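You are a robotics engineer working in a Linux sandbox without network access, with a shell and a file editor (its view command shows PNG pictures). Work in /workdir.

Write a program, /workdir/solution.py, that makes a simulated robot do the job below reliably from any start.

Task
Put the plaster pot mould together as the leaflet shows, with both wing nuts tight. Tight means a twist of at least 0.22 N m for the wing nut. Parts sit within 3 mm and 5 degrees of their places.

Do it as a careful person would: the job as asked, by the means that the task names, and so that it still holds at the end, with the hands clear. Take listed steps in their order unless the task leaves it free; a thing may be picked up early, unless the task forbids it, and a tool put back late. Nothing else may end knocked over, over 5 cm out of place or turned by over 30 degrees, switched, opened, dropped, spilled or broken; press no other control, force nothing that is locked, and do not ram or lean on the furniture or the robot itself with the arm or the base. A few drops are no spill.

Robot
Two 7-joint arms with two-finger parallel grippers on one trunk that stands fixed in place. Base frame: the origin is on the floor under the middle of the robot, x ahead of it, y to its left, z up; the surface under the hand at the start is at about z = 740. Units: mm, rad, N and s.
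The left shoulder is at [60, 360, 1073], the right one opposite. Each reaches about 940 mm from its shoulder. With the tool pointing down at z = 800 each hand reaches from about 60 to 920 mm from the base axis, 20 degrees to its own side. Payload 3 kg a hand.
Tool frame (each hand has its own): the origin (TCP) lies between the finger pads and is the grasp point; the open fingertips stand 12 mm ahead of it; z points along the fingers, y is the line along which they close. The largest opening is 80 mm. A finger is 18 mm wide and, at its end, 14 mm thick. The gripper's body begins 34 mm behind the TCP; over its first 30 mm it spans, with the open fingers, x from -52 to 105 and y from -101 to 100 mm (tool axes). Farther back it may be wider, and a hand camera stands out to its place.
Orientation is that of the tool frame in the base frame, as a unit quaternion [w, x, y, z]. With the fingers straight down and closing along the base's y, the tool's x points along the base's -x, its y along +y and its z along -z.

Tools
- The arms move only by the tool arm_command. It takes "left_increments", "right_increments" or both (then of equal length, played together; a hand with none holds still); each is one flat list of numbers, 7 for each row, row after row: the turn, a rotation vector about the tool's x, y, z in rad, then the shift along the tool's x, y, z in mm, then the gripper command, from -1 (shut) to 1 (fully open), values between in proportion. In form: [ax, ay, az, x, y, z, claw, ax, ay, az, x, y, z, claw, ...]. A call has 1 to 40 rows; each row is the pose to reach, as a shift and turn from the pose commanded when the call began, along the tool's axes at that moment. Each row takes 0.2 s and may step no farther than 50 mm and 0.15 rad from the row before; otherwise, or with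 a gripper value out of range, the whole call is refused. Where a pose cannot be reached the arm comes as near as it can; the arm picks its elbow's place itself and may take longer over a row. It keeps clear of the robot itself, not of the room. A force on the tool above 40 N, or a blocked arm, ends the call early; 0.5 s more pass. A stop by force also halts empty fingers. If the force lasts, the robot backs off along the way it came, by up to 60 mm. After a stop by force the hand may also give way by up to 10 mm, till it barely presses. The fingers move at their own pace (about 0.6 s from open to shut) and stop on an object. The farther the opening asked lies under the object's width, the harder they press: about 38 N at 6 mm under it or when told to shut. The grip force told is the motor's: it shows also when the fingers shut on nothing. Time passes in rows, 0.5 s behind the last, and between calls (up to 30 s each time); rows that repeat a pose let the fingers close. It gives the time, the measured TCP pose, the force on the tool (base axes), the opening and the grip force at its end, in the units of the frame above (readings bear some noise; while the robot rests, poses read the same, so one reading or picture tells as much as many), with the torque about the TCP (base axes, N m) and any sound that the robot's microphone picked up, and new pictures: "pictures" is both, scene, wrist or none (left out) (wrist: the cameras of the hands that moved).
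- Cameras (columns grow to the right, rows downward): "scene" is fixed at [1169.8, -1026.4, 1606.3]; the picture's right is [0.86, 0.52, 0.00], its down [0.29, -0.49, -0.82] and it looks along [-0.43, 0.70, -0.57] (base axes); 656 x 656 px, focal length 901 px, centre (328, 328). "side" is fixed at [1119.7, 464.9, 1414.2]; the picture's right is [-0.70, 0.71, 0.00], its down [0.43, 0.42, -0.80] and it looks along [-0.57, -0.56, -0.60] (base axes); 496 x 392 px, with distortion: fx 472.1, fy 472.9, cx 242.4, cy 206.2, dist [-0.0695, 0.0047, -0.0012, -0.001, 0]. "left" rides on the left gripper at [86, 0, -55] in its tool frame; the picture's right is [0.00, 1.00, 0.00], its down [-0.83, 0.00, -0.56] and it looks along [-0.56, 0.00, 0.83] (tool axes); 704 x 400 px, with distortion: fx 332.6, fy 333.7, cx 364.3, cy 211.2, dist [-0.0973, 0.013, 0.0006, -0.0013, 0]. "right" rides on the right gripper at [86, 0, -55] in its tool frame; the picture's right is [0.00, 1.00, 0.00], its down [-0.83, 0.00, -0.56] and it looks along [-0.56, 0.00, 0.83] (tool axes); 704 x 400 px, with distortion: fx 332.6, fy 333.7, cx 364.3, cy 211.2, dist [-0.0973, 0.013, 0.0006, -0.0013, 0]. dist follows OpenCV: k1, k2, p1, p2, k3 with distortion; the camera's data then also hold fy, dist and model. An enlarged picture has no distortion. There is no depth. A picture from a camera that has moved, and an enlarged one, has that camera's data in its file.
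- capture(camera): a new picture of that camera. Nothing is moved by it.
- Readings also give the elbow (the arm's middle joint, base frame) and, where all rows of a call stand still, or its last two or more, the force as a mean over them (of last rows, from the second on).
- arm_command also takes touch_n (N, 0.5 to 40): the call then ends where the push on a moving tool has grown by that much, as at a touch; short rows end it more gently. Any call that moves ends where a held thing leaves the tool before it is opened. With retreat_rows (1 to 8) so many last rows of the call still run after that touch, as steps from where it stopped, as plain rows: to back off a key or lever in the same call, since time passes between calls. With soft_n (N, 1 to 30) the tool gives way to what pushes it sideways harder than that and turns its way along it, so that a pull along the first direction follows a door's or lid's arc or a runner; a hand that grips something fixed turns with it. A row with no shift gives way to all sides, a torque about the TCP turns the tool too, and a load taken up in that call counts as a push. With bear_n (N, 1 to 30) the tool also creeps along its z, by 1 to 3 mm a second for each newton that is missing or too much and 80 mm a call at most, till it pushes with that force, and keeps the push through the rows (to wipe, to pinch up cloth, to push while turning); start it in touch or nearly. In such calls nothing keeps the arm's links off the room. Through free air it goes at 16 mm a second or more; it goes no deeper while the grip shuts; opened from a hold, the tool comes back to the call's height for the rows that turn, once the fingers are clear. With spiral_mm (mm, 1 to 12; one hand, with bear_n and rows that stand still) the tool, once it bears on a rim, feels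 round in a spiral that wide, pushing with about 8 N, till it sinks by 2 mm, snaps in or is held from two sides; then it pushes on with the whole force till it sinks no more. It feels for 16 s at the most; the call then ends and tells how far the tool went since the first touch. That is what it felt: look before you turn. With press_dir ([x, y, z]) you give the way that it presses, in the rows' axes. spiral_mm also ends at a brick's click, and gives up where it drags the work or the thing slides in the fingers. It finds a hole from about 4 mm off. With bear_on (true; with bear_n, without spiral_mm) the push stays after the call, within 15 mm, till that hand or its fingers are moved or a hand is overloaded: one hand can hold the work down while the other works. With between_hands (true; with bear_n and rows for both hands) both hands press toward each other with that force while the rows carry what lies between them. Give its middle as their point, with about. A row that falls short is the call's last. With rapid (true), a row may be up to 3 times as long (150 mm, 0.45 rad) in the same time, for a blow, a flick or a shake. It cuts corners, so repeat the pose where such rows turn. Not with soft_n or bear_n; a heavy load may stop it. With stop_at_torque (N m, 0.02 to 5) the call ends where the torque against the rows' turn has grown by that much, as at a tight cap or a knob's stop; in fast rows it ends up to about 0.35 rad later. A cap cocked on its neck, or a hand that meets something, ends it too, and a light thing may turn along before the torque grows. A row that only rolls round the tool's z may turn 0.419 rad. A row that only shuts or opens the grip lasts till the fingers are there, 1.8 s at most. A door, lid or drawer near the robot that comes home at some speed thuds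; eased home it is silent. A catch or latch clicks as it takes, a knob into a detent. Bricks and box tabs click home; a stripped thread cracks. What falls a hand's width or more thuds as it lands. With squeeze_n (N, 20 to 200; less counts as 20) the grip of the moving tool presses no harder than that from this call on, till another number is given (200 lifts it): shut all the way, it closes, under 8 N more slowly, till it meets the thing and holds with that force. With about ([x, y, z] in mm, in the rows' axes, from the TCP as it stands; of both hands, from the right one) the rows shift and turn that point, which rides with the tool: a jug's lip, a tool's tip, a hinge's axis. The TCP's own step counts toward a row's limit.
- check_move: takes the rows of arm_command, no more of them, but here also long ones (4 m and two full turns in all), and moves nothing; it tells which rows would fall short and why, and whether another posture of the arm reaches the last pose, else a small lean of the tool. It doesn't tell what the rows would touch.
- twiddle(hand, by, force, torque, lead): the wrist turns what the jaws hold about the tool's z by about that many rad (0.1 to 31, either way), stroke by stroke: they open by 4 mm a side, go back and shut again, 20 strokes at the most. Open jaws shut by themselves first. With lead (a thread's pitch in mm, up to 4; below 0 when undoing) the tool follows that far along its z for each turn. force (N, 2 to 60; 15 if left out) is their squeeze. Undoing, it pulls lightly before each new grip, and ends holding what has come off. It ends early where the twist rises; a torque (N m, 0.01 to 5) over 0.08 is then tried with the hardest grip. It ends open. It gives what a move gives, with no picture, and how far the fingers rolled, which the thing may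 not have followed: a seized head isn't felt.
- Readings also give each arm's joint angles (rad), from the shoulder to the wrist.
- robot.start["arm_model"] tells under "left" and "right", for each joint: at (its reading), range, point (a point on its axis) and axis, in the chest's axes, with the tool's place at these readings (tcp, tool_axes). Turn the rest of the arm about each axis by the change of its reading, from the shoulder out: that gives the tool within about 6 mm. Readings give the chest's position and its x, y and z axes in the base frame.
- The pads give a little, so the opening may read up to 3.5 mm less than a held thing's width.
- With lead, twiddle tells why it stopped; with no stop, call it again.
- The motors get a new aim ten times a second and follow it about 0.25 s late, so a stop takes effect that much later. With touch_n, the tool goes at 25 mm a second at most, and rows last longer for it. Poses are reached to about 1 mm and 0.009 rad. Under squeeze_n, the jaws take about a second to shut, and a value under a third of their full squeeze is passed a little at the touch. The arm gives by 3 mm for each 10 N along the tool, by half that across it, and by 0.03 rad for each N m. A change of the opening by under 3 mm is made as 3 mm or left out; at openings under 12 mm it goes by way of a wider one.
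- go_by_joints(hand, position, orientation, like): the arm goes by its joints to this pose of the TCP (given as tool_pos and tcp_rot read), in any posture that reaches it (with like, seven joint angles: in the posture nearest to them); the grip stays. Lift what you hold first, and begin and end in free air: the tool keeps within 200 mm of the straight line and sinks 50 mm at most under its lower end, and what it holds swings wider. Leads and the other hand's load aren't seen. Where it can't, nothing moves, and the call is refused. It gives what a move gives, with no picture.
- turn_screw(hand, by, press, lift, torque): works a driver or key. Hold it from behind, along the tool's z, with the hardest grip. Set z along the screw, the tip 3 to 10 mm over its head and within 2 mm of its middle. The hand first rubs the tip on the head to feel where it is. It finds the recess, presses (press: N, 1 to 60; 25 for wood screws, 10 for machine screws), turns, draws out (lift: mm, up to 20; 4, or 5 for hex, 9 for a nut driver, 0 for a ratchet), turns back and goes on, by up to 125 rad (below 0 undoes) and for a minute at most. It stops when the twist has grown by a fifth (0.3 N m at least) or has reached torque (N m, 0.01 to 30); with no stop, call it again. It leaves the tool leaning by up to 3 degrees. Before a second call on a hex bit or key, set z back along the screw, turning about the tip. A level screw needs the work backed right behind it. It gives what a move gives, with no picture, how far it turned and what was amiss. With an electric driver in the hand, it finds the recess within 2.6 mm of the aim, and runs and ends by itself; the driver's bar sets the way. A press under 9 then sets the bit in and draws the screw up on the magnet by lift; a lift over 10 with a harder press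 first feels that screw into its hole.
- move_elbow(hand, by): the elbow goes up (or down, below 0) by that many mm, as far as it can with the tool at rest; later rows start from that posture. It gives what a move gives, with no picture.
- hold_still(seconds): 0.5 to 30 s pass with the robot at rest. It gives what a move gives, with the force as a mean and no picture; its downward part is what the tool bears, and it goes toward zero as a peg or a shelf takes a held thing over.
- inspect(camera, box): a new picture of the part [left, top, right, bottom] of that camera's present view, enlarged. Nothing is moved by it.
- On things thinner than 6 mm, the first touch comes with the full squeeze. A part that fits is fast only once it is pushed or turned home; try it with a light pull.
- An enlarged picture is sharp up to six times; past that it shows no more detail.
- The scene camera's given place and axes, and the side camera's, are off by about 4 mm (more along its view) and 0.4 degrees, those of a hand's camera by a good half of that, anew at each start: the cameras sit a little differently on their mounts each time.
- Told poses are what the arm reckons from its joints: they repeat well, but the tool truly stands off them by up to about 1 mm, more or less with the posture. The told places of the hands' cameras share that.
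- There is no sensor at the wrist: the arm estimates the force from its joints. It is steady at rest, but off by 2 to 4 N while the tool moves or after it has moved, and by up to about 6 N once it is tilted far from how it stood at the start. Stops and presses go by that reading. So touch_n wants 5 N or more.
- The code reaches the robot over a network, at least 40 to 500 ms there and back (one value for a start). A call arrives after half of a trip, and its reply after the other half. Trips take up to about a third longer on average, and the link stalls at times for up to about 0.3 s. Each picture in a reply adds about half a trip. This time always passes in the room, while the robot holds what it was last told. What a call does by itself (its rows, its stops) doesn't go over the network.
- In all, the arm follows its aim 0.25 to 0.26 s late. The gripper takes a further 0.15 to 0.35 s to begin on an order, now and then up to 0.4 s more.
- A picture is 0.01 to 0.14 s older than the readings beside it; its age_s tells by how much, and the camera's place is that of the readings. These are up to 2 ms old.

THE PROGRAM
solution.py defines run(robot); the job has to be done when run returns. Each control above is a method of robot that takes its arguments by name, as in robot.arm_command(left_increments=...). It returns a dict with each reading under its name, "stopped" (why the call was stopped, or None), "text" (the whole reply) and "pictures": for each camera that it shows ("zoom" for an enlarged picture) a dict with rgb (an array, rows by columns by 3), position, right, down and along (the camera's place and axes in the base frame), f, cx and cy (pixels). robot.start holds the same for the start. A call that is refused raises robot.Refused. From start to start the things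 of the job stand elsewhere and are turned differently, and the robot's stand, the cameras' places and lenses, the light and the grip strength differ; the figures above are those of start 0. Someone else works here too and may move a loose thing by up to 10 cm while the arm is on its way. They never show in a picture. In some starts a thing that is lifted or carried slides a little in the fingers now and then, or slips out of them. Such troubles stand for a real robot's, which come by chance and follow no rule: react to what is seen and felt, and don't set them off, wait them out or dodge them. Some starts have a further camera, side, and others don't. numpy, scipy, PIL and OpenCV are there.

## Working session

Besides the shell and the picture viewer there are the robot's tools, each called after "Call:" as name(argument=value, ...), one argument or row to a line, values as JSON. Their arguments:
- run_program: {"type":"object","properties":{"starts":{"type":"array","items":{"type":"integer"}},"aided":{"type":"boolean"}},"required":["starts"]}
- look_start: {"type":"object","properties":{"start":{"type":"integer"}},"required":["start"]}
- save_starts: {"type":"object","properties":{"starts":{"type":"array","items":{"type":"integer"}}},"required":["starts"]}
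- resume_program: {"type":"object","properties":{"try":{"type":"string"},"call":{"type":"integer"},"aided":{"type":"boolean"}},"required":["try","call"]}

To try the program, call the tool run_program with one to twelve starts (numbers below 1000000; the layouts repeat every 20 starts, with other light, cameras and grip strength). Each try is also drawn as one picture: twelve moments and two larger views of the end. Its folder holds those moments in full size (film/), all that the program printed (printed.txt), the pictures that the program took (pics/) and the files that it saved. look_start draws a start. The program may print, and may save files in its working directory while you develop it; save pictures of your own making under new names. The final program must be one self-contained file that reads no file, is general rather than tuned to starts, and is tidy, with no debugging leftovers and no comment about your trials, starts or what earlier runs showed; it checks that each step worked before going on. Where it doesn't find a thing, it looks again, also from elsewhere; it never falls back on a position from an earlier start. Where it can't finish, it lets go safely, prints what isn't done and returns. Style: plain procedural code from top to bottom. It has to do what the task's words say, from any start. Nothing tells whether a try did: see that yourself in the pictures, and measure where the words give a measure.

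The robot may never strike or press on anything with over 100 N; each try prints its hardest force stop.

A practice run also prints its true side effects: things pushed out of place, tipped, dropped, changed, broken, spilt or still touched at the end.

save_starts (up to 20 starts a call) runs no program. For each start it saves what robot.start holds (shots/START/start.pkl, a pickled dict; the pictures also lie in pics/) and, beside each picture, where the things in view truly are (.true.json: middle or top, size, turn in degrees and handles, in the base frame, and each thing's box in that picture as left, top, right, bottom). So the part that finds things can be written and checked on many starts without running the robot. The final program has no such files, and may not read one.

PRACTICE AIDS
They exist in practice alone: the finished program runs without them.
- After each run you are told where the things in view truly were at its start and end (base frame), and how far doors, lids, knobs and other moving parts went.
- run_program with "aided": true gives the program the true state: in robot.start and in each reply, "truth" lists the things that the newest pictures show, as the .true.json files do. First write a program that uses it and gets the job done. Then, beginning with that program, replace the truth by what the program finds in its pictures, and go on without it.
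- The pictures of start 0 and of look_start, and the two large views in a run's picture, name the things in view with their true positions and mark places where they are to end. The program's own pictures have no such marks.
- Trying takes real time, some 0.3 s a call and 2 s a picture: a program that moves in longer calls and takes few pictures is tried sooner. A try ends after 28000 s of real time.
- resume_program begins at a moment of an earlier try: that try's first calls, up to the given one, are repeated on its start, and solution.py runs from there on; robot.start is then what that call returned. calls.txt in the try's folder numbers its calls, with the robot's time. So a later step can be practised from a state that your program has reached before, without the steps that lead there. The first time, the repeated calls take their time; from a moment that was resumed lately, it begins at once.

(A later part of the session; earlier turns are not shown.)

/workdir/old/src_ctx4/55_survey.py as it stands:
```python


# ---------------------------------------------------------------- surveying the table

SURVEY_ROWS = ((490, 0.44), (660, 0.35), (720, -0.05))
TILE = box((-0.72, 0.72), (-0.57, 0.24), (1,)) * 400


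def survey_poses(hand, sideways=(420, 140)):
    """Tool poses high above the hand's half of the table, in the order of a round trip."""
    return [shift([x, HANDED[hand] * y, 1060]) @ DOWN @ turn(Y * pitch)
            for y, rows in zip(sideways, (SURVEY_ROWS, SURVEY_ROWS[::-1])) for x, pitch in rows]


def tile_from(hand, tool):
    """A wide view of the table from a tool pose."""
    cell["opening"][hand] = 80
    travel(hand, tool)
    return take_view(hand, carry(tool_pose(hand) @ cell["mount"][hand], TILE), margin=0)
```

```bash
cd /workdir && cat src/30_robot.py src/50_moves.py exp_common.py build.sh
```

```text
# ---------------------------------------------------------------- the robot

HANDS = ("left", "right")
DOWN = np.diag([-1.0, 1, -1, 1])
cell = {}


class Setback(Exception):
    """A step didn't go as planned; it can be tried again after a fresh look."""


class Unfinished(Exception):
    """The job can't be finished."""


def call(control, **arguments):
    """Runs one of the robot's controls and keeps its readings."""
    reply = getattr(cell["robot"], control)(**arguments)
    cell["readings"].update(reply)
    return reply


def tool_pose(hand):
    w, x, y, z = cell["readings"][hand + "_tcp_rot"]
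    pose = shift(cell["readings"][hand + "_tool_pos"])
    pose[:3, :3] = Rotation.from_quat([x, y, z, w]).as_matrix()
    return pose


def opening_of(hand):
    return cell["readings"][hand + "_finger_gap"]


def force_on(hand):
    return np.array(cell["readings"][hand + "_wrist_force"])


def rows_through(hand, poses, openings):
    """The rows that lead from where the tool is through these poses."""
    steps = [inverse(tool_pose(hand)) @ pose for pose in poses]
    return [float(n) for step, opening in zip(steps, openings)
            for n in (*rotation_of(step), *step[:3, 3], np.clip(opening / 40 - 1, -1, 1))]


def follow_load(hand):
    """Lets the part that a hand holds go where the hand is, as long as the fingers still feel it."""
    load = cell["load"]
    load["pose"] = tool_pose(hand) @ cell["grasp"]
    if opening_of(hand) < cell["move"]["width"] - 6:
        cell["load"] = None
        load["pose"] = standing(load["kind"], 0 * X, [*middle_of(load)[:2], TABLE], 0)
        raise Setback(f"the {load['kind']} slipped out of the fingers")


def play(hand, poses, openings=None, **options):
    """Takes the tool through the poses, one to a row, with an opening for each or the grip left as it is.

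    Gives the reason for a stop, if there was one.
    """
    openings = [cell["opening"][hand]] * len(poses) if openings is None else openings
    cell["opening"][hand] = openings[-1]
    for first in range(0, len(poses), 40):
        rows = rows_through(hand, poses[first:first + 40], openings[first:first + 40])
        stopped = call("arm_command", **{hand + "_increments": rows}, **options)["stopped"]
        if cell["load"]:
            follow_load(hand)
        if stopped:
            return stopped
    return None


def straight(start, goal, step=30.0, turn_step=0.12):
    """Poses on the straight way from start to goal, no farther apart than the steps."""
    change = inverse(start) @ goal
    count = int(np.ceil(max(np.linalg.norm(change[:3, 3]) / step, np.linalg.norm(rotation_of(change)) / turn_step, 1e-3)))
    return [between(start, goal, (i + 1) / count) for i in range(count)]


def glide(hand, goal, step=30.0, rest=1, **options):
    return play(hand, straight(tool_pose(hand), goal, step) + [goal] * rest, **options)


def rolled(start, angle, step=0.4):
    """Poses that turn the tool about its own z."""
    count = int(np.ceil(abs(angle) / step + 1e-6))
    return [start @ turn(Z * angle * (i + 1) / count) for i in range(count)]


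def settle_at(hand, goal):
    """Goes to a pose close by and takes out what the arm is left off it."""
    for _ in range(3):
        if glide(hand, goal, step=12):
            raise Setback("the hand met something on its way")
        off = goal[:3, 3] - tool_pose(hand)[:3, 3]
        if np.linalg.norm(off * [1, 1, 0.3]) < 0.55 and angle_between(tool_pose(hand), goal) < 0.008:
            break


def press_to(hand, goal, force=7.0, step=3.0):
    """Moves gently till the goal or a touch. Gives how far short of the goal the tool is."""
    for _ in range(5):
        before = tool_pose(hand)
        stopped = glide(hand, goal, step, touch_n=force)
        if not stopped or np.linalg.norm(tool_pose(hand)[:3, 3] - before[:3, 3]) < 1.0:
            break
    return np.linalg.norm(tool_pose(hand)[:3, 3] - goal[:3, 3])


def set_opening(hand, opening):
    play(hand, [tool_pose(hand)] * 2, [opening] * 2)


def take_view(hand, points, margin=4.0):
    """An enlarged picture from the hand's camera that shows these points; None if they are out of its sight."""
    lens = cell["robot"].start["pictures"][hand]
    height, width = lens["rgb"].shape[:2]
    tool = tool_pose(hand)
    camera = tool @ cell["mount"][hand]
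    local = carry(inverse(camera), points)
    local = local[local[:, 2] > 15]
    if not len(local):
        return None
    flat = np.clip(local[:, :2] / local[:, 2:], -1.3, 1.3)
    k1, k2 = lens.get("dist", (0, 0))[:2]
    square = (flat ** 2).sum(1, keepdims=True)
    pixels = [lens["cx"], lens["cy"]] + lens["f"] * flat * (1 + k1 * square + k2 * square ** 2)
    border = margin * lens["f"] / np.median(local[:, 2])
    low, high = np.maximum(pixels.min(0) - border, 0), np.minimum(pixels.max(0) + border, [width, height])
    if (high - low < 8).any():
        return None
    half = np.array([width, height]) / 2 * max(1 / 6, *((high - low) / [width, height]))
    middle = np.clip((low + high) / 2, half, [width, height] - half)
    reply = call("inspect", camera=hand, box=[float(n) for n in (*(middle - half), *(middle + half))])
    view = make_view(reply["pictures"]["zoom"], camera)
    view.update(hand=hand, blinds=fingers_at(tool, opening_of(hand)))
    return view


def told_mount(hand):
    """The camera's pose in the tool frame as the robot tells it at the start."""
    lens = cell["robot"].start["pictures"][hand]
    camera = shift(lens["position"])
    camera[:3, :3] = Rotation.from_matrix(np.column_stack([lens["right"], lens["down"], lens["along"]])).as_matrix()
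    return inverse(tool_pose(hand)) @ camera


def calibrate_camera(hand):
    """Finds how the camera really sits on the hand from where it sees the open fingers. Tells whether it could."""
    tool = tool_pose(hand)
    views = [take_view(hand, carry(tool, box((-9, 9), (k * 40, k * 55), (-5, 12))), margin=6) for k in BOTH]
    for view in views:
        view["camera"], view["blinds"] = cell["mount"][hand], []
    edges = make_wire([[(x, k * (opening_of(hand) / 2 + y), z) for x, y, z in line] for k in BOTH for line in FINGER_EDGES])
    spread = (2, 2, 2, 0.003, 0.003, 0.003)
    fits = [fit(edges, shift([x, y, z]), views, 2.0, spread=spread, prior=np.eye(4))
            for x in (-3, 0, 3) for y in (-1.5, 1.5) for z in (-3, 0, 3)]
    seen, quality = max(fits, key=lambda result: result[1])
    if quality > 0.5:
        cell["mount"][hand] = inverse(seen) @ cell["mount"][hand]
    note("calibrate", q=quality)
    return quality > 0.5


# ---------------------------------------------------------------- moving and looking

PARKED = {hand: shift([470, HANDED[hand] * 500, 1090]) @ DOWN for hand in HANDS}
SEEN = 0.3
LOOSE, STANDING = (5, 5, 3, 0.15, 0.15, 0.15), (8, 8, 0.7, 0.003, 0.003, 0.1)


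def make_way(hand):
    """Parks the other hand, if that is the one at work."""
    if cell["busy"] not in (hand, None):
        travel(cell["busy"], PARKED[cell["busy"]], 80)
        cell["busy"] = None


def raise_elbow(hand):
    """Brings the elbow back up if the arm has let it swing out."""
    drop = postures_for(hand, tool_pose(hand)[None])["elbow"][0, 2] - cell["readings"][hand + "_elbow"][2]
    if drop > 20:
        note("elbow", hand=hand, drop=drop, q=np.array(cell["readings"][hand + "_joint angles"]))
        call("move_elbow", hand=hand, by=float(drop))
        note("raised", hand=hand, q=np.array(cell["readings"][hand + "_joint angles"]), s=cell["readings"]["stopped"])


def travel(hand, goal, opening=None):
    """Takes a hand and its load to a pose, over everything on the table; the fingers open only once they are clear."""
    make_way(hand)
    cell["busy"] = hand
    raise_elbow(hand)
    before = cell["opening"][hand]
    opening = before if opening is None else opening
    load = carry(cell["grasp"], MODELS[cell["load"]["kind"]]["skin"]) if cell["load"] else None
    rise, onward = route(hand, tool_pose(hand), goal, max(opening, opening_of(hand)), load, height_maps(cell["load"]))
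    stopped = play(hand, rise + onward, [before] * len(rise) + [opening] * len(onward))
    if stopped or np.linalg.norm(tool_pose(hand)[:3, 3] - goal[:3, 3]) > 8:
        note("travel", hand=hand, goal=goal[:3, 3], stopped=stopped, q=np.array(cell["readings"][hand + "_joint angles"]))
        raise Setback(f"the {hand} hand didn't get where it was sent")
    raise_elbow(hand)


def viewpoints(point, distance, without=None):
    """The hand best placed to look at a point, and two poses from which its camera sees it from different sides."""
    maps, all_maps = height_maps(without), height_maps()
    turns = np.array([turn(Z * yaw) @ DOWN @ turn(Y * pitch)
                      for yaw in np.arange(12) * np.pi / 6 for pitch in (-0.1, 0.2, 0.5)])
    pairs = []
    for hand in HANDS:
        cameras = turns @ cell["mount"][hand]
        sights = cameras[:, :3, 2]
        tools = turns.copy()
        tools[:, :3, 3] = point - cameras[:, :3, 3] - sights * distance
        lifts = lifts_for(hand, tools, 80, None, all_maps)
        tools[:, 2, 3] += lifts
        rays = point - sights[:, None] * np.linspace(30, distance, 60)[:, None]
        costs = effort_of(hand, tools) + lifts / 8 + 6 * (gaps_under(rays, maps, (4,))[0] < 0) + (hand != cell["busy"])
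        apart = np.arccos(np.clip(sights @ sights.T, -1, 1))
        rolls = rolls_for(hand, tools)
        both = costs[:, None] + costs + 12 * (0.75 - apart).clip(0) + 0.5 * np.abs(rolls[:, None] - rolls)
        first, second = np.unravel_index(both.argmin(), both.shape)
        pairs.append((both.min(), hand, [tools[first], tools[second]]))
    cost, hand, tools = min(pairs, key=lambda pair: pair[0])
    return hand, tools if np.isfinite(cost) else []


def middle_of(thing):
    return carry(thing["pose"], MODELS[thing["kind"]]["centre"])


def outline_of(thing):
    return carry(thing["pose"], MODELS[thing["kind"]]["corners"])


def neighbours_of(thing, things=None):
    """The models and poses of the things that may hide parts of this one."""
    return [(MODELS[other["kind"]], shift(-3 * Z * ("board" in other["kind"])) @ other["pose"])
            for other in (cell["things"] if things is None else things)
            if other is not thing and np.linalg.norm(middle_of(other) - middle_of(thing))
            < MODELS[other["kind"]]["radius"] + MODELS[thing["kind"]]["radius"] + 50]


def views_of(thing):
    """Two close views of a thing from different sides."""
    hand, tools = viewpoints(middle_of(thing), 150 + 1.3 * MODELS[thing["kind"]]["radius"], thing)
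    views = []
    for tool in tools:
        travel(hand, tool, 80)
        views.append(take_view(hand, outline_of(thing), margin=14))
    return [view for view in views if view]


def put_at(thing, pose):
    """Notes a thing's pose; if it belongs to the mould, the rest of the mould goes with it."""
    thing["pose"] = pose
    if "place" in thing:
        for member in cell["things"]:
            if "place" in member:
                member["pose"] = pose @ inverse(thing["place"]) @ member["place"]


def refit(thing, views, reach, spread, guesses=()):
    """Fits a thing to the views, from where it is thought to be and from the guesses. Tells whether they show it."""
    views = [view for view in views if view]
    fits = [fit(MODELS[thing["kind"]], pose, views, reach, neighbours_of(thing), spread)
            for pose in (thing["pose"], *guesses)]
    pose, quality = max(fits, key=lambda result: result[1])
    before = thing["pose"]
    if quality > SEEN:
        put_at(thing, pose)
    note("refit", thing, views, q=quality, by=pose[:3, 3] - before[:3, 3], all=np.array([f[1] for f in fits]))
    return quality > SEEN


def refit_mould(views, reach=3.5):
    """Fits the base and what sits on it to the views. Tells whether they show it."""
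    base, views = cell["base"], [view for view in views if view]
    members = [thing for thing in cell["things"] if "place" in thing and thing["kind"] not in ("pin", "nut")]
    if len(members) not in cell["moulds"]:
        cell["moulds"][len(members)] = joined([(MODELS[thing["kind"]], thing["place"]) for thing in members])
    others = neighbours_of(base, [thing for thing in cell["things"] if not any(thing is member for member in members)])
    level = shift([*base["pose"][:2, 3], TABLE]) @ turn(Z * yaw_of(base["pose"]))
    pose, quality = fit(cell["moulds"][len(members)], level, views, reach, others, (1.5, 1.5, 0.7, 0.003, 0.003, 0.012))
    note("mould", dict(base, pose=pose, model=cell["moulds"][len(members)], others=others), views, q=quality, by=pose[:3, 3] - base["pose"][:3, 3])
    if quality > SEEN:
        put_at(base, pose)
    return quality > SEEN


import pickle,time
np.set_printoptions(precision=2,suppress=True,linewidth=150)
NAMES={'mould base':'base','plaster foot piece':'foot','drain pin':'pin','plaster side piece':'side','pouring plate':'plate','wing nut':'nut'}
def xinit(robot):
    cell.update(robot=robot,readings=dict(robot.start),opening={h:80 for h in HANDS})
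    cell['mount']={h:told_mount(h) for h in HANDS}; cell['truth0']=robot.start.get('truth')
def xtruth(kind):
    out=[]
    for t in cell['truth0']:
        if NAMES.get(t['name'])==kind:
            out.append(shift(t['centre'])@turn(Z*np.radians(t['yaw']))@shift(-MODELS[kind]['centre']))
    return out
def lookpose(hand,p,dist,R):
    c=R@cell['mount'][hand]; return shift(np.array(p)-c[:3,3]-c[:3,2]*dist)@R
def xsave(name,view,items=()):
    im=view['rgb'].copy()
    for m,T in items:
        for p in edges_in_view(m,T,view,[o for o in items if o[1] is not T],most=1500)[1]: cv2.circle(im,(int(round(p[0]*16)),int(round(p[1]*16))),8,(255,0,0),-1,cv2.LINE_AA,4)
    cv2.imwrite(name+'.png',im[...,::-1])
    pickle.dump({k:v for k,v in view.items() if k!='smooth'},open(name+'.pkl','wb'))
def xlook(hand,kind,T,name,reach=4,others=(),**kw):
    m=MODELS[kind]; v=take_view(hand,carry(T,m['corners']),margin=8)
    T2,q=fit(m,T,[v],reach,others,**kw); xsave(name,v,[(m,T2)]); print(name,'q %.2f'%q,T2[:3,3],'lean %.1f'%np.degrees(lean_of(T2)),'yaw %.1f'%np.degrees(np.arctan2(T2[1,0],T2[0,0]))); return T2
def st(hand,msg=''):
    r=cell['readings']; print(msg,'p',np.array(r[hand+'_tool_pos']),'F',force_on(hand),'Tz',r[hand+'_wrist_torque'][2],'gap',opening_of(hand),'gf',r[hand+'_grip_force'],r['stopped'] or '', {k:v for k,v in r.items() if 'sound' in k or 'heard' in k})
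def xthings(truth):
    things=[]; cell['clutter']=np.full(MAP_SIZE,TABLE,np.float32)
    for t in truth:
        k=NAMES.get(t['name']) or {'leaflet':'leaflet'}.get(t['name'])
        if t['name']=='ware board': k='block board' if t['size'][0]<210 else 'rail board'
        if t['name']=='tea towel':
            i,j=(np.array(t['centre'][:2])-MAP_CORNER).astype(int); cell['clutter'][i-100:i+100,j-80:j+80]=798
        if k:
            R=turn(Z*np.radians(t['yaw']))@turn(X*np.radians(t['tilt'] if t['tilt']>20 else 0))
            things.append({'kind':k,'pose':shift(t['centre'])@R@shift(-MODELS[k]['centre'])})
    cell['things']=things; cell.setdefault('grips',{})
def xdesc(m):
    a,b=m['start']@m['grip'],m['end']@m['grip']; L=lambda T:np.degrees(np.arccos(np.clip(-T[2,2],-1,1)))*np.sign(T[2,0]+1e-9)
    return '%s w%.0f g%s pitch %.0f>%.0f roll %.1f>%.1f %s %s lean %.0f'%(m['hand'][0],m['width'],m['grip'][:3,3].round(),L(a),L(b),*rolls_for(m['hand'],[a,b]),'FINAL' if m['final'] else 'stop',m['end'][:3,3].round(),np.degrees(lean_of(m['end'])))
def note(what,thing=None,views=(),**kw):
    n=cell['n']=cell.get('n',0)+1; s='%d t%.0f %s'%(n,cell['readings'].get('t',0),what)
    if thing:
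        T=thing['pose']; s+=' %s %s yaw %.1f lean %.1f'%(thing['kind'],T[:3,3],np.degrees(np.arctan2(T[1,0],T[0,0])),np.degrees(lean_of(T)))
        for k,v in enumerate(views):
            if v: xsave('n%03d_%d_%s'%(n,k,thing['kind']),v,[(thing.get('model') or MODELS[thing['kind']],T)],thing['others'] if 'others' in thing else neighbours_of(thing))
    h=kw.pop('hand',None)
    if h: r=cell['readings']; s+=' p %s F %s Tz %.2f gap %.1f'%(np.array(r[h+'_tool_pos']),force_on(h),r[h+'_wrist_torque'][2],opening_of(h))
    s=' '.join(' '.join([s,*['%s %s'%(k,np.round(v,2) if isinstance(v,(float,np.floating,np.ndarray)) else v) for k,v in kw.items()]]).split()); open('log.txt','a').write(s+'\n')
def xsave(name,view,items=(),others=()):
    im=view['rgb'].copy()
    for m,T in items:
        for p in edges_in_view(m,T,view,others,most=1500)[1]: cv2.circle(im,(int(round(p[0]*16)),int(round(p[1]*16))),8,(255,0,0),-1,cv2.LINE_AA,4)
    cv2.imwrite(name+'.jpg',im[...,::-1])
    pickle.dump({**{k:v for k,v in view.items() if k not in('smooth','blinds','tint')},'blinds':[b[1] for b in view['blinds']],'pose':items[0][1] if items else None},open(name+'.pkl','wb'))
def xresume(robot):
    pics={h:robot.capture(camera=h) for h in (*HANDS,'scene')}
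    robot.start.update(robot.hold_still(seconds=0.5)); robot.start['pictures']={h:pics[h]['pictures'][h] for h in HANDS}
    xinit(robot); seen={}
    for p in pics.values():
        for t in p.get('truth',[]): seen[(t['name'],tuple(t['centre']))]=t
    xthings(list(seen.values())); cell.update(load=None,busy=None)
def xupdate(th):
    c=[t for t in call('capture',camera='scene')['truth'] if NAMES.get(t['name'])==th['kind']]
    t=min(c,key=lambda t:np.linalg.norm(t['centre']-middle_of(th)))
    th['pose']=shift(t['centre'])@turn(Z*np.radians(t['yaw']))@shift(-MODELS[th['kind']]['centre'])

_call=call
def call(control,**a):
    cell['calls']=cell.get('calls',0)+1
    r=_call(control,**a); R=cell['readings']
    if control not in('inspect','capture'):
        h=a.get('hand') or ('left' if 'left_increments' in a else 'right' if 'right_increments' in a else cell['busy'] or 'left')
        open('trace.txt','a').write('%d t%.1f %s %s n%d %s p%s q%s F%s T%s gap%.1f %s %s\n'%(cell['calls'],R['t'],control,h,len(a.get(h+'_increments',()))//7,{k:v for k,v in a.items() if 'incr' not in k and k!='hand'} or '',np.array(R[h+'_tool_pos']),np.array(R[h+'_joint angles']),force_on(h),np.array(R[h+'_wrist_torque']),opening_of(h),(r['stopped'] or '')[:150],{k:v for k,v in r.items() if 'sound' in k or 'heard' in k} or ''))
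    return r
_within=within_reach
def within_reach(hand,tools):
    ok=_within(hand,tools); cell['calls']+=1
    if not ok: note('unreachable %s %s'%(hand,tools[-1][:3,3]))
    return ok
_print=print
def print(*a,**k):
    _print(*a,**k)
    if 'robot' in cell: open('log.txt','a').write('>>> '+' '.join(map(str,a))+'\n')
def checkpoint(step,args):
    if cell['load']: return
    r=cell['robot'].hold_still(seconds=0.5) if 0 else None
    st={k:v for k,v in cell.items() if k not in('robot','readings','moulds','grips','clutter','things','base')}
    st['things']=[{k:v for k,v in t.items() if k not in('mapped','cells','tops')} for t in cell['things']]; st['clutter']=cell['clutter'].astype(np.float16)
    st['lens']={h:{k:v for k,v in cell['robot'].start['pictures'][h].items()} for h in HANDS}
    note('checkpoint %s'%step.__name__,calls=cell['calls']); pickle.dump(st,open('state%03d.pkl'%cell['n'],'wb'))

def probe(hand):
    cell['probes']=cell.get('probes',0)+1
    if cell['probes']<3: return
    tz=lambda: cell['readings'][hand+'_wrist_torque'][2]; y0=yaw_of(tool_pose(hand)@DOWN); tr=[(0,tz())]
    for k in range(8):
        t=tool_pose(hand)@turn(Z*.012); play(hand,[t]*4); tr.append((y0-yaw_of(tool_pose(hand)@DOWN),tz()))
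        if tz()-tr[0][1]>.45: break
    note('probe '+' '.join('%.3f:%.2f'%x for x in tr))
#!/bin/bash
# build.sh            -> full program;  build.sh exp.py -> library + experiment (later defs override)
cd /workdir; cat src/*.py "$@" > solution.py; python3 -c "import ast;ast.parse(open('solution.py').read())"
```

```bash
cd /workdir && cat src/35_map.py src/40_plan.py
```

```text
# ---------------------------------------------------------------- the map of heights

TABLE = 740.0
MAP_CORNER, MAP_SIZE = np.array([150, -900]), np.array([1000, 1800])
MARGINS = (1, 2, 4, 7, 12)


def tops_of(thing):
    """The map's cells, a millimetre each, that a thing covers, and the height of its top in each."""
    if thing.get("mapped") is not thing["pose"]:
        model, back = MODELS[thing["kind"]], inverse(thing["pose"])
        corners = carry(thing["pose"], model["corners"])[:, :2] - MAP_CORNER
        low, high = (np.clip(ends, 0, MAP_SIZE).astype(int) for ends in (corners.min(0), corners.max(0) + 2))
        cells = np.mgrid[low[0]:high[0], low[1]:high[1]].reshape(2, -1).T
        above = carry(back, np.column_stack([cells + MAP_CORNER, np.full(len(cells), 1100.0)]))
        enter, leave = spans_of(model, above, -back[:3, 2])
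        depth = np.where(leave > enter, enter, 1e3)[:, :model["solids"]].min(1)
        for cut in range(enter.shape[1] - 1, model["solids"] - 1, -1):
            depth = np.where((enter[:, cut] < depth + 0.1) & (leave[:, cut] > depth), leave[:, cut], depth)
        depth[depth > np.where(leave > enter, leave, 0)[:, :model["solids"]].max(1) - 0.1] = 1e3
        thing.update(mapped=thing["pose"], cells=tuple(cells.T), tops=1100.0 - depth)
    return thing["cells"], thing["tops"]


def heights_of(things):
    """The height in each cell of the table with these things and the clutter on it."""
    heights = cell["clutter"].copy()
    for thing in things:
        cells, tops = tops_of(thing)
        heights[cells] = np.maximum(heights[cells], tops)
    return heights


def height_maps(without=None):
    """For each margin the height of the highest thing within that margin of each cell."""
    heights = heights_of([thing for thing in cell["things"] if thing is not without])
    maps = {0: heights}
    for margin in range(1, MARGINS[-1] + 1):
        heights = cv2.dilate(heights, cv2.getStructuringElement((cv2.MORPH_RECT, cv2.MORPH_CROSS)[margin % 2], (3, 3)))
        if margin in MARGINS:
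            maps[margin] = heights
    return maps


def cells_under(points):
    return tuple((points[..., k] - np.float32(MAP_CORNER[k] - 0.5)).astype(np.int32).clip(0, MAP_SIZE[k] - 1) for k in range(2))


def gaps_under(points, maps, margins):
    """For each margin and each set of points: how high the set is above the map at the least."""
    rows, columns = cells_under(points)
    index = rows * int(MAP_SIZE[1]) + columns
    return np.array([(points[..., 2] - maps[margin].ravel()[index]).min(-1) for margin in margins])


def spread_over(poses, points):
    """The points as each of many poses carries them."""
    poses = poses.astype(np.float32)
    return points.astype(np.float32) @ poses[:, :3, :3].transpose(0, 2, 1) + poses[:, None, :3, 3]


def finger_points(tools, openings):
    one = FINGER["skin"]
    apart = (tools[:, :3, 1] * np.reshape(openings, (-1, 1)) / 2).astype(np.float32)[:, None]
    return np.hstack([spread_over(tools, one) + apart, spread_over(tools, one * [-1, -1, 1]) - apart])


# ---------------------------------------------------------------- what the arms can do

SHOULDERS = {"left": np.array([60.0, 360, 1073]), "right": np.array([60.0, -360, 1073])}
HANDED = {"left": 1, "right": -1}
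UPPER_ARM, FOREARM, CRANK, ROLL_MIDDLE = 327.0, 393.0, 0.21, -0.785
ARM_RING = lathe([(62, 0), (44, -44), (1, -62)], sides=8)


def across(vectors, axes):
    """The directions of vectors once their share along the axes is taken out."""
    return unit(vectors - axes * (vectors * axes).sum(-1, keepdims=True))


def postures_for(hand, tools):
    """About how the arm stands at each tool pose with its elbow up.

    Gives where the wrist and the elbow are, how far the arm is stretched, how far the tool is bent in from the forearm,
    how far the last joint is from the middle of its range, and how much a sideways lean of the tool adds to that.
    """
    along = tools[:, :3, 2]
    behind = tools[:, :3, 3] - 207 * along
    outward = unit((behind - SHOULDERS[hand]) * [1, 1, 0])
    wrists = behind - 88 * across(outward, along)
    stretch = np.linalg.norm(SHOULDERS[hand] - wrists, axis=1)
    toward = unit(SHOULDERS[hand] - wrists)
    rise = np.arccos(np.clip((stretch ** 2 + FOREARM ** 2 - UPPER_ARM ** 2) / (2 * stretch * FOREARM), -1, 1))
    elbows = wrists + FOREARM * (toward * np.cos(rise)[:, None] + across(Z, toward) * np.sin(rise)[:, None])
    bend = np.arccos(toward[:, 2]) - rise - CRANK - np.arctan2((along * outward).sum(1), -along[:, 2])
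    yaws = yaw_of(tools @ DOWN) - np.arctan2(outward[:, 1], outward[:, 0])
    return {"wrist": wrists, "elbow": elbows, "stretch": stretch, "bend": bend,
            "roll": wrapped(HANDED[hand] * yaws - ROLL_MIDDLE),
            "twist": 0.8 * HANDED[hand] * np.arctan2(np.cross(outward, along)[:, 2], bend.clip(0) + 0.1)}


def arm_points(hand, tools):
    """Points on the underside of the wrist and the forearm."""
    arm = postures_for(hand, tools)
    middles = np.linspace(arm["wrist"], arm["elbow"], 12, axis=1)
    return (middles[:, :, None] + ARM_RING).reshape(len(tools), -1, 3).astype(np.float32)


def rolls_for(hand, tools):
    return postures_for(hand, np.array(tools))["roll"]


def effort_of(hand, tools):
    """How awkward each tool pose is for the arm; infinite where it is out of reach."""
    effort, steep = np.full(len(tools), np.inf), tools[:, 2, 2] < -np.cos(1.2)
    arm, lean = postures_for(hand, tools[steep]), np.arccos(np.minimum(-tools[steep, 2, 2], 1))
    stretch, bend, roll = arm["stretch"], arm["bend"], np.abs(arm["roll"] + arm["twist"])
    strains = [lean / 0.6, (lean - 0.85) / 0.15, (stretch - 640) / 40, (roll - 1.5) / 0.7, -bend / 0.15, arm["twist"] ** 2]
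    possible = (stretch < 708) & (stretch > 280) & (roll < 2.6) & (np.abs(arm["roll"]) < 2.6) & (bend > -0.35)
    effort[steep] = np.where(possible, stretch / 700 + np.square(np.clip(strains, 0, None)).sum(0), np.inf)
    return effort


def crowding_of(hand, tools, widths, maps, slack=4.5):
    """How near the hand comes to other things at each tool pose and above it; infinite where it would touch."""
    crowding = np.zeros(len(tools))
    for first in range(0, len(tools), 200):
        some = slice(first, first + 200)
        fingers = np.hstack([finger_points(tools[some], widths[some] + 2 * gap) for gap in (0.5, slack)])
        body = np.hstack([spread_over(tools[some], HAND["skin"]), arm_points(hand, tools[some])])
        tight = np.vstack([gaps_under(fingers, maps, (1, 2, 4)) < np.array([[0.8], [1.2], [1.6]]),
                           gaps_under(body, maps, (4, 7, 12)) < np.array([[4], [7], [12]])])
        crowding[some] = np.where(tight[0] | tight[3], np.inf, np.array([0, 2.0, 1.0, 0, 2.0, 1.0]) @ tight)
    return crowding


def sweep(hand, start, goal, step=35.0, turn_step=0.13):
    """Poses from start to goal in a straight line, turning the way round that the wrist allows."""
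    ends = np.array([start, goal])
    reach = ends[:, :2, 3] - SHOULDERS[hand][:2]
    roughly = np.arctan2(reach[:, 1], reach[:, 0]) + HANDED[hand] * (rolls_for(hand, ends) + ROLL_MIDDLE)
    yaws = roughly + wrapped(yaw_of(ends @ DOWN) - roughly)
    tilts = np.array([turn_onto(-Z, end[:3, 2]) for end in ends])
    turning = abs(yaws[1] - yaws[0]) + np.linalg.norm(tilts[1] - tilts[0])
    count = int(np.ceil(max(np.linalg.norm(goal[:3, 3] - start[:3, 3]) / step, turning / turn_step, 1)))
    shares = [np.array([1 - share, share]) for share in np.linspace(0, 1, count + 1)]
    return np.array([shift(both @ ends[:, :3, 3]) @ turn(both @ tilts) @ turn(Z * (both @ yaws)) @ DOWN for both in shares])


def lifts_for(hand, tools, opening, load, maps):
    """How far each tool pose must be raised for the hand and its load to pass well over everything."""
    points = [spread_over(tools, HAND["skin"]), arm_points(hand, tools), finger_points(tools, opening)]
    if load is not None:
        points.append(spread_over(tools, load))
    return (16 - gaps_under(np.hstack(points), maps, (12,))[0]).clip(0)


def route(hand, start, goal, opening, load, maps):
    """Poses that go straight up from start, and poses that go on over everything and straight down to goal."""
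    ends = np.array([start, goal])
    ends[:, 2, 3] += lifts_for(hand, ends, opening, load, maps)
    way = sweep(hand, *ends)
    fine = np.array([between(a, b, share) for a, b in zip(way, way[1:]) for share in (0, 0.33, 0.67)])
    lifts = lifts_for(hand, fine, opening, load, maps)
    way[:, 2, 3] = np.maximum(way[:, 2, 3], (fine[:, 2, 3] + lifts)[lifts > 0].max(initial=0))
    return straight(start, way[0]), [*way[1:], *straight(way[-1], goal), goal]


def within_reach(hand, tools):
    """Asks the robot whether the hand can come down to each of these poses in turn."""
    make_way(hand)
    way = [tool_pose(hand)]
    for tool in tools:
        over = shift(Z * 100) @ tool
        way += [*sweep(hand, way[-1], over, 200, 0.7)[1:], tool, over]
    try:
        reply = cell["robot"].check_move(**{hand + "_increments": rows_through(hand, way[1:-1], [80] * len(way))})
    except cell["robot"].Refused:
        return False
    return hand + " hand would fall short" not in reply


# ---------------------------------------------------------------- planning grips

FINGER_TIP = 12.3

# Where the fingers may hold each kind: the point between them, the line along which they close, the width there,
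# how far the fingertips may reach past the point, and what speaks against the place.
HOLDS = {
    "foot": [((x, 0, 13), Y, 58, (4, 8), (x / 45) ** 2) for x in range(-45, 46, 15)]
            + [((k * 28, y, 11), Z, 22, (4, 8), 0.5) for k in BOTH for y in (-14, 0, 14)],
    "pin": [((0, 0, 21), Y, 12, (-1, 0, 3, 6), 0)],
    "side": [((0, 14.5, 34), Y, 29, (4, 8), 0)]
            + [((k * CAVITY_X, 21.75, 36), Y, 14.5, (4,), 1.5) for k in BOTH]
            + [((k * 49, 14.5, z), Y, 29, (4, 8), 2.0) for k in BOTH for z in (20, 32)]
            + [((k * 30, y, 23), Z, 46, (4, 8), 0.5) for k in BOTH for y in (12, 21)],
    "plate": [((x, 0, 6), Y, 58, (1, 3.8), (x / 25) ** 2) for x in range(-30, 31, 15)],
    "nut": [((0, 0, 5.5), Y, 19, (3.2,), 0), ((0, 0, 17), X, 42.6, (0, 3, 6), 0.5), ((0, 0, 7.5), Z, 15, (3, 6), 3.0)],
}

# The turns from upright in which a part may be stood on the table between two grips,
# and the leans from which it rocks back upright when it is let go.
STANDS = {"foot": [0 * X, Y * QUARTER], "pin": [0 * X, Y * QUARTER], "side": [0 * X, Y * QUARTER, -Y * QUARTER],
          "plate": [0 * X], "nut": [0 * X, X * 1.69]}
ROCKS = {"nut": [X * 0.3, Y * 0.3, X * 0.55, Y * 0.55]}
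GOAL, START = -1, -2


def gap_between(model, points):
    near = points[((points > model["low"] - 3) & (points < model["high"] + 3)).all(1)]
    return distance_to(model, near).min(initial=3.0)


def grips_on(kind):
    """All tool poses, in a part's own frame, that hold it with the pads alone; with their widths and costs."""
    if kind not in cell["grips"]:
        model, grips = MODELS[kind], []
        for point, closing, width, bites, cost in HOLDS[kind]:
            for angle in np.arange(48) * np.pi / 24:
                along = turn(closing * angle)[:3, :3] @ (X if closing[2] else -Z)
                for way, bite in ((way, bite) for way in BOTH for bite in bites):
                    tool = shift(point - (FINGER_TIP - bite) * along)
                    tool[:3, :3] = np.column_stack([np.cross(way * closing, along), way * closing, along])
                    fingers = np.vstack([finger_points(tool[None], width + gap)[0] for gap in (1, 9)])
                    if gap_between(model, fingers) > 0 and gap_between(model, carry(tool, HAND["skin"])) > 2.9:
                        grips.append((tool, width, cost + 0.2 * (max(bites) - bite)))
        cell["grips"][kind] = [np.array(column) for column in zip(*grips)]
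    return cell["grips"][kind]


def spins_of(pose, count):
    return [pose @ turn(Z * 2 * np.pi * k / count) for k in range(count)]


def likenesses(kind, pose):
    """The poses in which a part can't be told from one in this pose."""
    if kind == "pin":
        level = np.arctan2(pose[2, 1], pose[2, 0])
        return spins_of(pose @ turn(Z * level), 24 if lean_of(pose) < 0.5 else 2)
    return spins_of(pose, 1 if kind == "side" else 2)


def standing(kind, turned, place, yaw):
    """The pose of a part that is turned from upright and stands with its middle over a place."""
    pose = turn(Z * yaw) @ turn(turned) @ shift(-MODELS[kind]["centre"])
    return shift(place - Z * carry(pose, MODELS[kind]["corners"])[:, 2].min()) @ pose


def levelled(kind, pose):
    """The nearest pose with the same middle in which a part could rest on level ground."""
    rests = [turn(rest) for rest in RESTS.get(kind, [0 * X])]
    turns = [turn_onto(like[:3, :3] @ rest[2, :3], Z) for like in likenesses(kind, pose) for rest in rests]
    return turn_about(carry(pose, MODELS[kind]["centre"]), min(turns, key=np.linalg.norm)) @ pose


def free_places(thing, maps):
    """Level places on the table or a board with room for a part and the hand round it, well spread out."""
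    kernel = np.ones((2 * int(MODELS[thing["kind"]]["radius"]) + 25,) * 2, np.uint8)
    highest, lowest = cv2.dilate(maps[0], kernel), cv2.erode(maps[0], kernel)
    room = ndimage.distance_transform_edt(maps[0] < TABLE + BOARD_TOP + 5)
    spots = np.mgrid[450:801:10, -420:421:10].reshape(2, -1).T
    cells = cells_under(spots)
    level = (highest[cells] - lowest[cells] < 1.5) & (highest[cells] < TABLE + BOARD_TOP + 3)
    worth = room[cells].clip(0, 110) - 0.25 * np.linalg.norm(spots - (middle_of(thing)[:2] + [600, 0]) / 2, axis=1)
    places = []
    for spot in np.column_stack([spots, maps[0][cells]])[level][np.argsort(-worth[level])]:
        if len(places) < 8 and all(np.linalg.norm(spot - place) > 90 for place in places):
            places.append(spot)
    return places


def stations_of(thing, goals, maps):
    """The poses in which a part may be taken up, let go on its way, and left for good.

    Each comes with what speaks against it, and with START, GOAL or the number of the pose that the part settles in.
    """
    kind = thing["kind"]
    stations = [(start, 12 * angle_between(pose, start), START)
                for pose in likenesses(kind, thing["pose"]) for start in (pose, levelled(kind, pose))]
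    for place in free_places(thing, maps):
        for yaw in np.arange(12) * np.pi / 6:
            upright = len(stations)
            for k, turned in enumerate(STANDS[kind] + ROCKS.get(kind, [])):
                stations.append((standing(kind, turned, place, yaw), 3.5 + 0.7 * k, upright + k * (k < len(STANDS[kind]))))
    return [np.array(column) for column in zip(*stations, *((goal, 0, GOAL) for goal in goals))]


def cheapest_way(costs, settled):
    """Up to three moves, each as hand, station, next station and grip, that take a part to a goal at least cost."""
    onward, stages, way = np.full(len(settled), np.inf), [], []
    for _ in range(3):
        leaving = costs + np.select([settled == START, settled == GOAL], [np.inf, 0], onward[settled])[:, None]
        taking = costs + leaving.min(1, keepdims=True)
        onward = taking.min((0, 2))
        stages.append((taking, leaving))
    station = np.where(settled == START, onward, np.inf).argmin()
    while station != GOAL and np.isfinite(onward[station]):
        taking, leaving = stages.pop()
        side, grip = np.unravel_index(taking[:, station].argmin(), taking[:, station].shape)
        way.append((side, station, leaving[side, :, grip].argmin(), grip))
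        station = settled[way[-1][2]]
    return way


def plan_move(thing, goals):
    """The best move that takes a part to one of its goals, or on toward them; None if there is none."""
    maps = height_maps(without=thing)
    grips, widths, grip_costs = grips_on(thing["kind"])
    poses, drawbacks, settled = stations_of(thing, goals, maps)
    tools = poses[:, None] @ grips
    costs = np.array([effort_of(hand, tools.reshape(-1, 4, 4)).reshape(len(poses), -1) + 0.4 * (hand != cell["busy"])
                      for hand in HANDS]) + drawbacks[:, None] + grip_costs / 2
    if thing["kind"] == "nut":
        costs[:, -len(goals):, (grips[:, 2, 2] > -0.999) | (widths > 20)] = np.inf
    checked = set()
    while way := cheapest_way(costs, settled):
        unchecked = {(move[0], station) for move in way for station in move[1:3]} - checked
        checked |= unchecked
        for side, station in unchecked:
            some = np.flatnonzero(np.isfinite(costs[side, station]))
            costs[side, station, some] += crowding_of(HANDS[side], tools[station, some], widths[some], maps)
        if not unchecked:
            side, start, end, grip = way[0]
            if not within_reach(HANDS[side], tools[[start], grip]):
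                costs[side, start, grip] = np.inf
            elif not within_reach(HANDS[side], tools[[start, end], grip]):
                costs[side, end, grip] = np.inf
            else:
                return {"hand": HANDS[side], "start": poses[start], "end": poses[end], "grip": grips[grip],
                        "width": widths[grip], "final": len(way) == 1}
    return None
```

```bash
cd /workdir && cat src/37_search.py src/55_survey.py
```

```text
# ---------------------------------------------------------------- searching the pictures

# Each kind's colour against the table's, as logarithms of red/green, blue/green and green, and how much it varies.
PLASTER, BOARD = ((0.19, -0.19, 0.45), (0.08, 0.08, 0.25)), ((0.32, -0.41, 0.22), (0.06, 0.07, 0.22))
TINTS = {"table": ((0, 0, 0), (0.09, 0.09, 0.6)), "floor": ((0.3, -0.3, -1.1), (0.2, 0.2, 0.4)),
         "leaflet": ((0.2, -0.2, 0.2), (0.08, 0.08, 0.5)),
         "block board": BOARD, "rail board": BOARD, "base": ((0.42, -0.4, -0.2), (0.06, 0.08, 0.2)),
         "plate": ((-0.33, -0.48, 0.1), (0.14, 0.12, 0.4)), "foot": PLASTER, "side": PLASTER,
         "pin": ((0.35, -0.8, 0.05), (0.15, 0.18, 0.6)), "nut": ((0.14, -0.14, -0.2), (0.12, 0.13, 0.5))}
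CONTRARY = {"leaflet": {"table": 2, "floor": 2}, "block board": {"base": 1}, "rail board": {"base": 1, "plate": 1}}

# The turns from upright in which each kind can come to rest, the likeliest first.
QUARTER = np.pi / 2
RESTS = {"foot": [0 * X, X * QUARTER, Y * QUARTER], "pin": [0 * X, Y * QUARTER, Y * np.pi],
         "side": [0 * X, X * QUARTER, -X * QUARTER, Y * QUARTER, -Y * QUARTER],
         "nut": [0 * X, X * 1.69, Y * 2.11, Y * 0.7, X * np.pi]}


def table_tint(views):
    """The table's colour as one camera sees it."""
    tints = np.vstack([view["tint"][::8, ::8].reshape(-1, 3) for view in views])
    blueness = tints[:, 1] - tints[:, 0]
    return np.median(tints[blueness > np.percentile(blueness, 35)], axis=0)


def resemblance(view, kind):
    """For each pixel how like a kind's its colour is, from 0 to 1."""
    mean, spread = np.array(TINTS[kind], np.float32)
    alike = np.exp(-0.5 * np.square((view["tint"] - cell["tint"][view["hand"]] - mean) / spread).sum(2))
    return np.maximum(alike, (view["smooth"].min(2) > 235) & (TINTS[kind] is PLASTER))


def covered(view, things, border=0):
    """The pixels at which these things are to be seen."""
    mask = np.zeros(view["size"][::-1], np.uint8)
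    for thing in things:
        for solid in MODELS[thing["kind"]]["pieces"]:
            corners = pixels_of(view, carry(thing["pose"], solid)).clip(-3e4, 3e4).astype(np.int32)
            cv2.fillConvexPoly(mask, cv2.convexHull(corners), 1)
    return cv2.dilate(mask, np.ones((2 * border + 1,) * 2, np.uint8)) > 0


def traits_of(view, kind, blur, known):
    """For each pixel: the direction of the edges near it as a doubled angle, how well its colour suits the kind, and 1."""
    across, down = (cv2.Sobel(view["smooth"], cv2.CV_32F, *order, scale=1 / 8) for order in ((1, 0), (0, 1)))
    xx, yy, xy = (across ** 2).sum(2), (down ** 2).sum(2), (across * down).sum(2)
    colour = resemblance(view, kind)
    if kind == "nut":
        colour *= 2 * cv2.GaussianBlur((xx + yy) / (xx + yy + 100), (0, 0), 2)
    for other, weight in CONTRARY.get(kind, {}).items():
        colour -= weight * resemblance(view, other)
    traits = np.dstack([(xx - yy) / (xx + yy + 50), 2 * xy / (xx + yy + 50), colour.clip(-2, 1)]).astype(np.float32)
    traits[covered(view, known, 2)] = 0, 0, -2 * (kind == "leaflet")
    sigma = blur * view["f"] / (view["camera"][2, 3] - TABLE)
    traits = cv2.GaussianBlur(traits, (0, 0), sigma) * [0.6 * sigma + 0.5, 0.6 * sigma + 0.5, 1]
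    return np.dstack([traits, np.ones(colour.shape)]).astype(np.float32)


def sample(view, image, points):
    """The image's values where rows of points show, zero where they don't, and their pixels."""
    lens = np.column_stack([np.eye(3, 2) * view["f"], [*view["middle"], 1]])
    pixels = cv2.perspectiveTransform(np.ascontiguousarray(points, np.float32), lens @ inverse(view["camera"])[:3])
    return cv2.remap(image, pixels, None, cv2.INTER_NEAREST), pixels


def template_of(kind, rest):
    """Points on a resting thing: on the edges it shows from above, just ahead along them, in its colour, not in its colour."""
    pose = standing(kind, rest, [600, 0, TABLE], 0)
    above = {"camera": shift([600, 0, 3000]) @ DOWN, "f": 2260, "middle": np.full(2, 500), "size": np.full(2, 1000), "blinds": []}
    points, _, normals, lengths = edges_in_view(MODELS[kind], pose, above, most=2000)
    chosen = np.searchsorted(np.cumsum(lengths), (np.arange(64) + 0.5) * lengths.sum() / 64)
    groups = [points[chosen], points[chosen] + np.column_stack([normals[chosen, ::-1], np.zeros(64)])]
    heights = np.full(MAP_SIZE, TABLE)
    cells, tops = tops_of({"kind": kind, "pose": pose})
    heights[cells] = np.maximum(tops, TABLE)
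    apart = cv2.distanceTransform((heights == TABLE).astype(np.uint8), cv2.DIST_L2, 3)
    raised = (heights > TABLE + BOARD_TOP + 1) & ("board" in kind)
    for region in ((apart == 0) & ~raised, raised | ((apart > 7) & (apart < 9))):
        spots = np.column_stack([np.argwhere(region) + MAP_CORNER, heights[region]])
        groups.append(spots[np.random.default_rng(0).choice(len(spots), 32)])
    return carry(inverse(pose), np.vstack(groups))


def agreement(poses, template, views, traits):
    """How well the views bear out each pose of a template."""
    points = spread_over(poses, template)
    flat = np.ptp(points[0, :, 2]) < 29
    sums = np.zeros((len(poses), 128, 2), np.float32)
    for view, image in zip(views, traits):
        near = np.flatnonzero(sample(view, image, points[:, :64:8])[0][..., 3].any(1))
        if len(near):
            values, pixels = sample(view, image, points[near])
            x, y = (pixels[:, 64:128, k] - pixels[:, :64, k] for k in range(2))
            along = (values[:, :64, 0] * (y * y - x * x) - values[:, :64, 1] * 2 * x * y) / (x * x + y * y + 1e-6)
            values[:, 64:128, 2], values[:, 64:128, 3] = along.clip(-0.2, 1), values[:, :64, 3]
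            sums[near] += values[:, 64:, 2:]
    return sum(weight * part[..., 0].mean(1) / (part[..., 1].mean(1) + 0.4)
               for weight, part in zip((1, 0.7, -0.7 * flat), np.split(sums, (64, 96), axis=1)))


def likely_spots(kind, views, traits, ground, around, within, step):
    """The spots on the table, a step apart, at which the colours speak most for a thing of the kind."""
    radius = MODELS[kind]["radius"]
    spots = np.stack(np.meshgrid(*(np.arange(-far, far, step) + middle for middle, far in zip(around, within))), -1)
    levels = ground[cells_under(spots)]
    points = np.dstack([spots, levels + min(MODELS[kind]["centre"][2], 15)]).astype(np.float32)
    sums = sum(sample(view, image, points)[0] for view, image in zip(views, traits))
    free = (levels < TABLE + 120) & (cell["clutter"][cells_under(spots)] == TABLE)
    suits, edged = (ndimage.gaussian_filter(free * image / (sums[..., 3] + 0.3), 0.33 * radius / step)
                    for image in (sums[..., 2].clip(0), np.hypot(sums[..., 0], sums[..., 1])))
    if kind in PLACES:
        suits *= (0.1 + edged) * suits / (ndimage.maximum_filter(suits, int(2 * radius / step)) + 1e-6)
    return spots.reshape(-1, 2)[np.argsort(-suits, axis=None)[:900]]


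def search(kind, views, known, around=(660, 0), within=(380, 620), tries=8):
    """Poses in which the views show a thing of a kind, apart from the known things; the most credible first."""
    model, loose = MODELS[kind], kind in PLACES
    step = 2.2 + model["radius"] / 22
    ground = heights_of([thing for thing in known if thing["kind"] not in PLACES or "place" in thing])
    hiding = [thing for thing in known if not loose or thing["kind"] in (*PLACES, "leaflet")]
    if kind == "leaflet":
        views = [dict(view, smooth=np.dstack([60 * resemblance(view, "table")] * 3)) for view in views]
    traits = [traits_of(view, kind, 0.45 * step, hiding) for view in views]
    spots = likely_spots(kind, views, traits, ground, around, within, step)
    under = 0.8 * model["skin"][::len(model["skin"]) // 60] + 0.2 * model["centre"]
    count = int(2.5 * model["radius"] / step) * 2
    poses, scores, templates = [], [], []
    for rarity, rest in enumerate(RESTS.get(kind, [0 * X])):
        template = template_of(kind, rest)
        for yaw in np.arange(count) * 2 * np.pi / count:
            batch = np.tile(standing(kind, rest, np.zeros(3), yaw), (len(spots), 1, 1))
            batch[:, :2, 3] += spots
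            batch[:, 2, 3] += ground[cells_under(spread_over(batch, under))].max(1) if loose else TABLE
            poses.append(batch)
            scores.append(agreement(batch, template, views, traits) - 0.04 * rarity)
            templates += [(template, 0.04 * rarity)] * len(spots)
    poses, scores, found = np.vstack(poses), np.concatenate(scores), []
    middles = spread_over(poses, model["centre"][None])[:, 0]
    if kind == "leaflet":
        turned_away = (poses[:, :2, 1] * (middles[:, :2] - around)).sum(1) < 0
        scores[turned_away] = -1
    for _ in range(tries):
        best = scores.argmax()
        thing = {"kind": kind, "pose": poses[best]}
        showing = [view for view in views if inside(view, pixels_of(view, outline_of(thing))).any()]
        template, doubt = templates[best]
        pose, quality = fit(model, poses[best], showing, step, neighbours_of(thing, known), LOOSE if loose else STANDING)
        if not loose:
            slid = np.array([pose @ shift([x, y, 0]) for x in range(-80, 81, 8) for y in range(-80, 81, 8)])
            pose, quality = fit(model, slid[agreement(slid, template, views, traits).argmax()], showing, 8,
                                neighbours_of(thing, known), STANDING)
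        found.append((quality + agreement(pose[None], template, views, traits)[0] - doubt, pose))
        near = np.linalg.norm(middles - middles[best], axis=1) < 0.5 * model["radius"] + 5
        twins = np.array(spins_of(poses[best], SPINS[kind]))[:, :3, :3]
        scores[near] -= 0.04
        scores[np.flatnonzero(near)[np.einsum("nij,kij->nk", poses[near, :3, :3], twins).max(1) > 2.5]] = -1
    return sorted(found, key=lambda result: -result[0])


def map_clutter(views):
    """Marks where the views show neither the table nor a known thing as a heap to keep clear of."""
    spots = np.moveaxis(np.mgrid[:MAP_SIZE[0]:2, :MAP_SIZE[1]:2], 0, 2) + MAP_CORNER
    points = np.dstack([spots, np.full(spots.shape[:2], TABLE)]).astype(np.float32)
    warmth = np.full(spots.shape[:2], np.nan)
    for view in views:
        tint = view["tint"] - cell["tint"][view["hand"]]
        values = sample(view, np.float32(tint[..., 0] - tint[..., 1]) * ~covered(view, cell["things"], 6), points)[0]
        warmth = np.fmin(warmth, np.where(values == 0, np.nan, values))
    labels, count = ndimage.label(ndimage.binary_opening(warmth > 0.25, np.ones((11, 11))))
    heaps = np.isin(labels, 1 + np.flatnonzero(ndimage.mean(np.nan_to_num(warmth), labels, np.arange(count) + 1) > 0.42))
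    depth = ndimage.distance_transform_edt(np.kron(ndimage.binary_fill_holes(heaps), np.ones((2, 2))))
    cell["clutter"] = (TABLE + np.minimum(12 + depth, 60) * (depth > 0)).astype(np.float32)


# ---------------------------------------------------------------- finding things

SURVEY_ROWS = ((490, 0.44), (660, 0.35), (720, -0.05))
TILE = box((-0.72, 0.72), (-0.57, 0.24), (1,)) * 400
CREDIBLE = 0.7


def survey_poses(hand, sideways):
    """Tool poses high above the hand's half of the table, in the order of a round trip."""
    return [shift([x, HANDED[hand] * y, 1060]) @ DOWN @ turn(Y * pitch)
            for y, rows in zip(sideways, (SURVEY_ROWS, SURVEY_ROWS[::-1])) for x, pitch in rows]


def tiles_from(hand, sideways):
    """Wide views of strips of the table that lie so far to the hand's side."""
    views = []
    for tool in survey_poses(hand, sideways):
        travel(hand, tool, 80)
        views.append(take_view(hand, carry(tool_pose(hand) @ cell["mount"][hand], TILE), margin=0))
    return views


def survey():
    """Calibrates the hand cameras and maps everything on the table."""
    views = []
    for hand in HANDS:
        for tool in survey_poses(hand, (420, 140))[1:]:
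            travel(hand, tool, 80)
            if calibrate_camera(hand):
                break
        tiles = tiles_from(hand, (420, 140))
        cell["tint"][hand] = table_tint(tiles)
        views += tiles
    cell["clutter"][:] = TABLE
    for kinds in (("rail board", "block board", "base", "plate", "leaflet", "foot", "side", "side"),
                  ("pin", "pin", "nut", "nut")):
        for kind in kinds:
            merit, pose = search(kind, views, cell["things"], tries=8 if kind in PLACES else 4)[0]
            if kind not in PLACES:
                pose[2, 3] = TABLE
            if kind in PLACES or kind == "base" or merit > CREDIBLE:
                cell["things"].append({"kind": kind, "pose": pose})
            note("survey", cell["things"][-1], merit=merit)
        map_clutter(views)
    cell["base"] = things_of("base")[0]
    cell["base"]["place"] = np.eye(4)


def things_of(kind):
    return [thing for thing in cell["things"] if thing["kind"] == kind]


def apart_from(thing):
    """The things that neither are this one nor go with it."""
    return [other for other in cell["things"] if other is not thing and not ("place" in thing and "place" in other)]


def look_closely(thing):
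    """Measures a thing's pose from two sides. Tells whether it is there."""
    kind, model, views = thing["kind"], MODELS[thing["kind"]], views_of(thing)
    if len(views) < 2:
        return False
    if kind == "base":
        pose, merit = fit(model, thing["pose"], views, 8, neighbours_of(thing), STANDING)[0], np.inf
    else:
        merit, pose = search(kind, views, apart_from(thing), middle_of(thing)[:2], (16, 16), tries=6)[0]
    shown = min(support(model, pose, [view], neighbours_of(thing)) for view in views)
    note("close", dict(thing, pose=pose), views, merit=merit, shown=shown)
    if shown < (0.42 if kind == "base" else SEEN) or merit < CREDIBLE:
        return False
    if kind in PLACES:
        gap = gaps_under(carry(pose, model["skin"]), {0: heights_of(apart_from(thing))}, (0,))[0]
        pose = shift(-Z * gap * (abs(gap) < 2.5)) @ pose
    put_at(thing, pose)
    return True


def lookouts(thing):
    """Sets of wide views, first of the strip where a thing last was, then twice of the whole table."""
    y = np.clip(middle_of(thing)[1], -450, 450)
    yield tiles_from(HANDS[int(y < 0)], (abs(y),)), (660, y), (380, 200)
    for sideways in ((420, 140), (290, 20)):
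        yield [view for hand in HANDS for view in tiles_from(hand, sideways)], (660, 0), (380, 620)


def locate(thing):
    """Measures where a thing is; if it isn't where it was, looks for it from elsewhere."""
    if look_closely(thing):
        return
    for views, around, within in lookouts(thing):
        tried = []
        for merit, pose in search(thing["kind"], views, apart_from(thing), around, within):
            note("candidate", dict(thing, pose=pose), merit=merit)
            if merit > CREDIBLE and len(tried) < 2 and all(np.linalg.norm(pose[:3, 3] - place) > 25 for place in tried):
                tried.append(pose[:3, 3])
                put_at(thing, pose)
                if look_closely(thing):
                    return
    raise Unfinished(f"the {thing['kind']} is nowhere to be seen")
```

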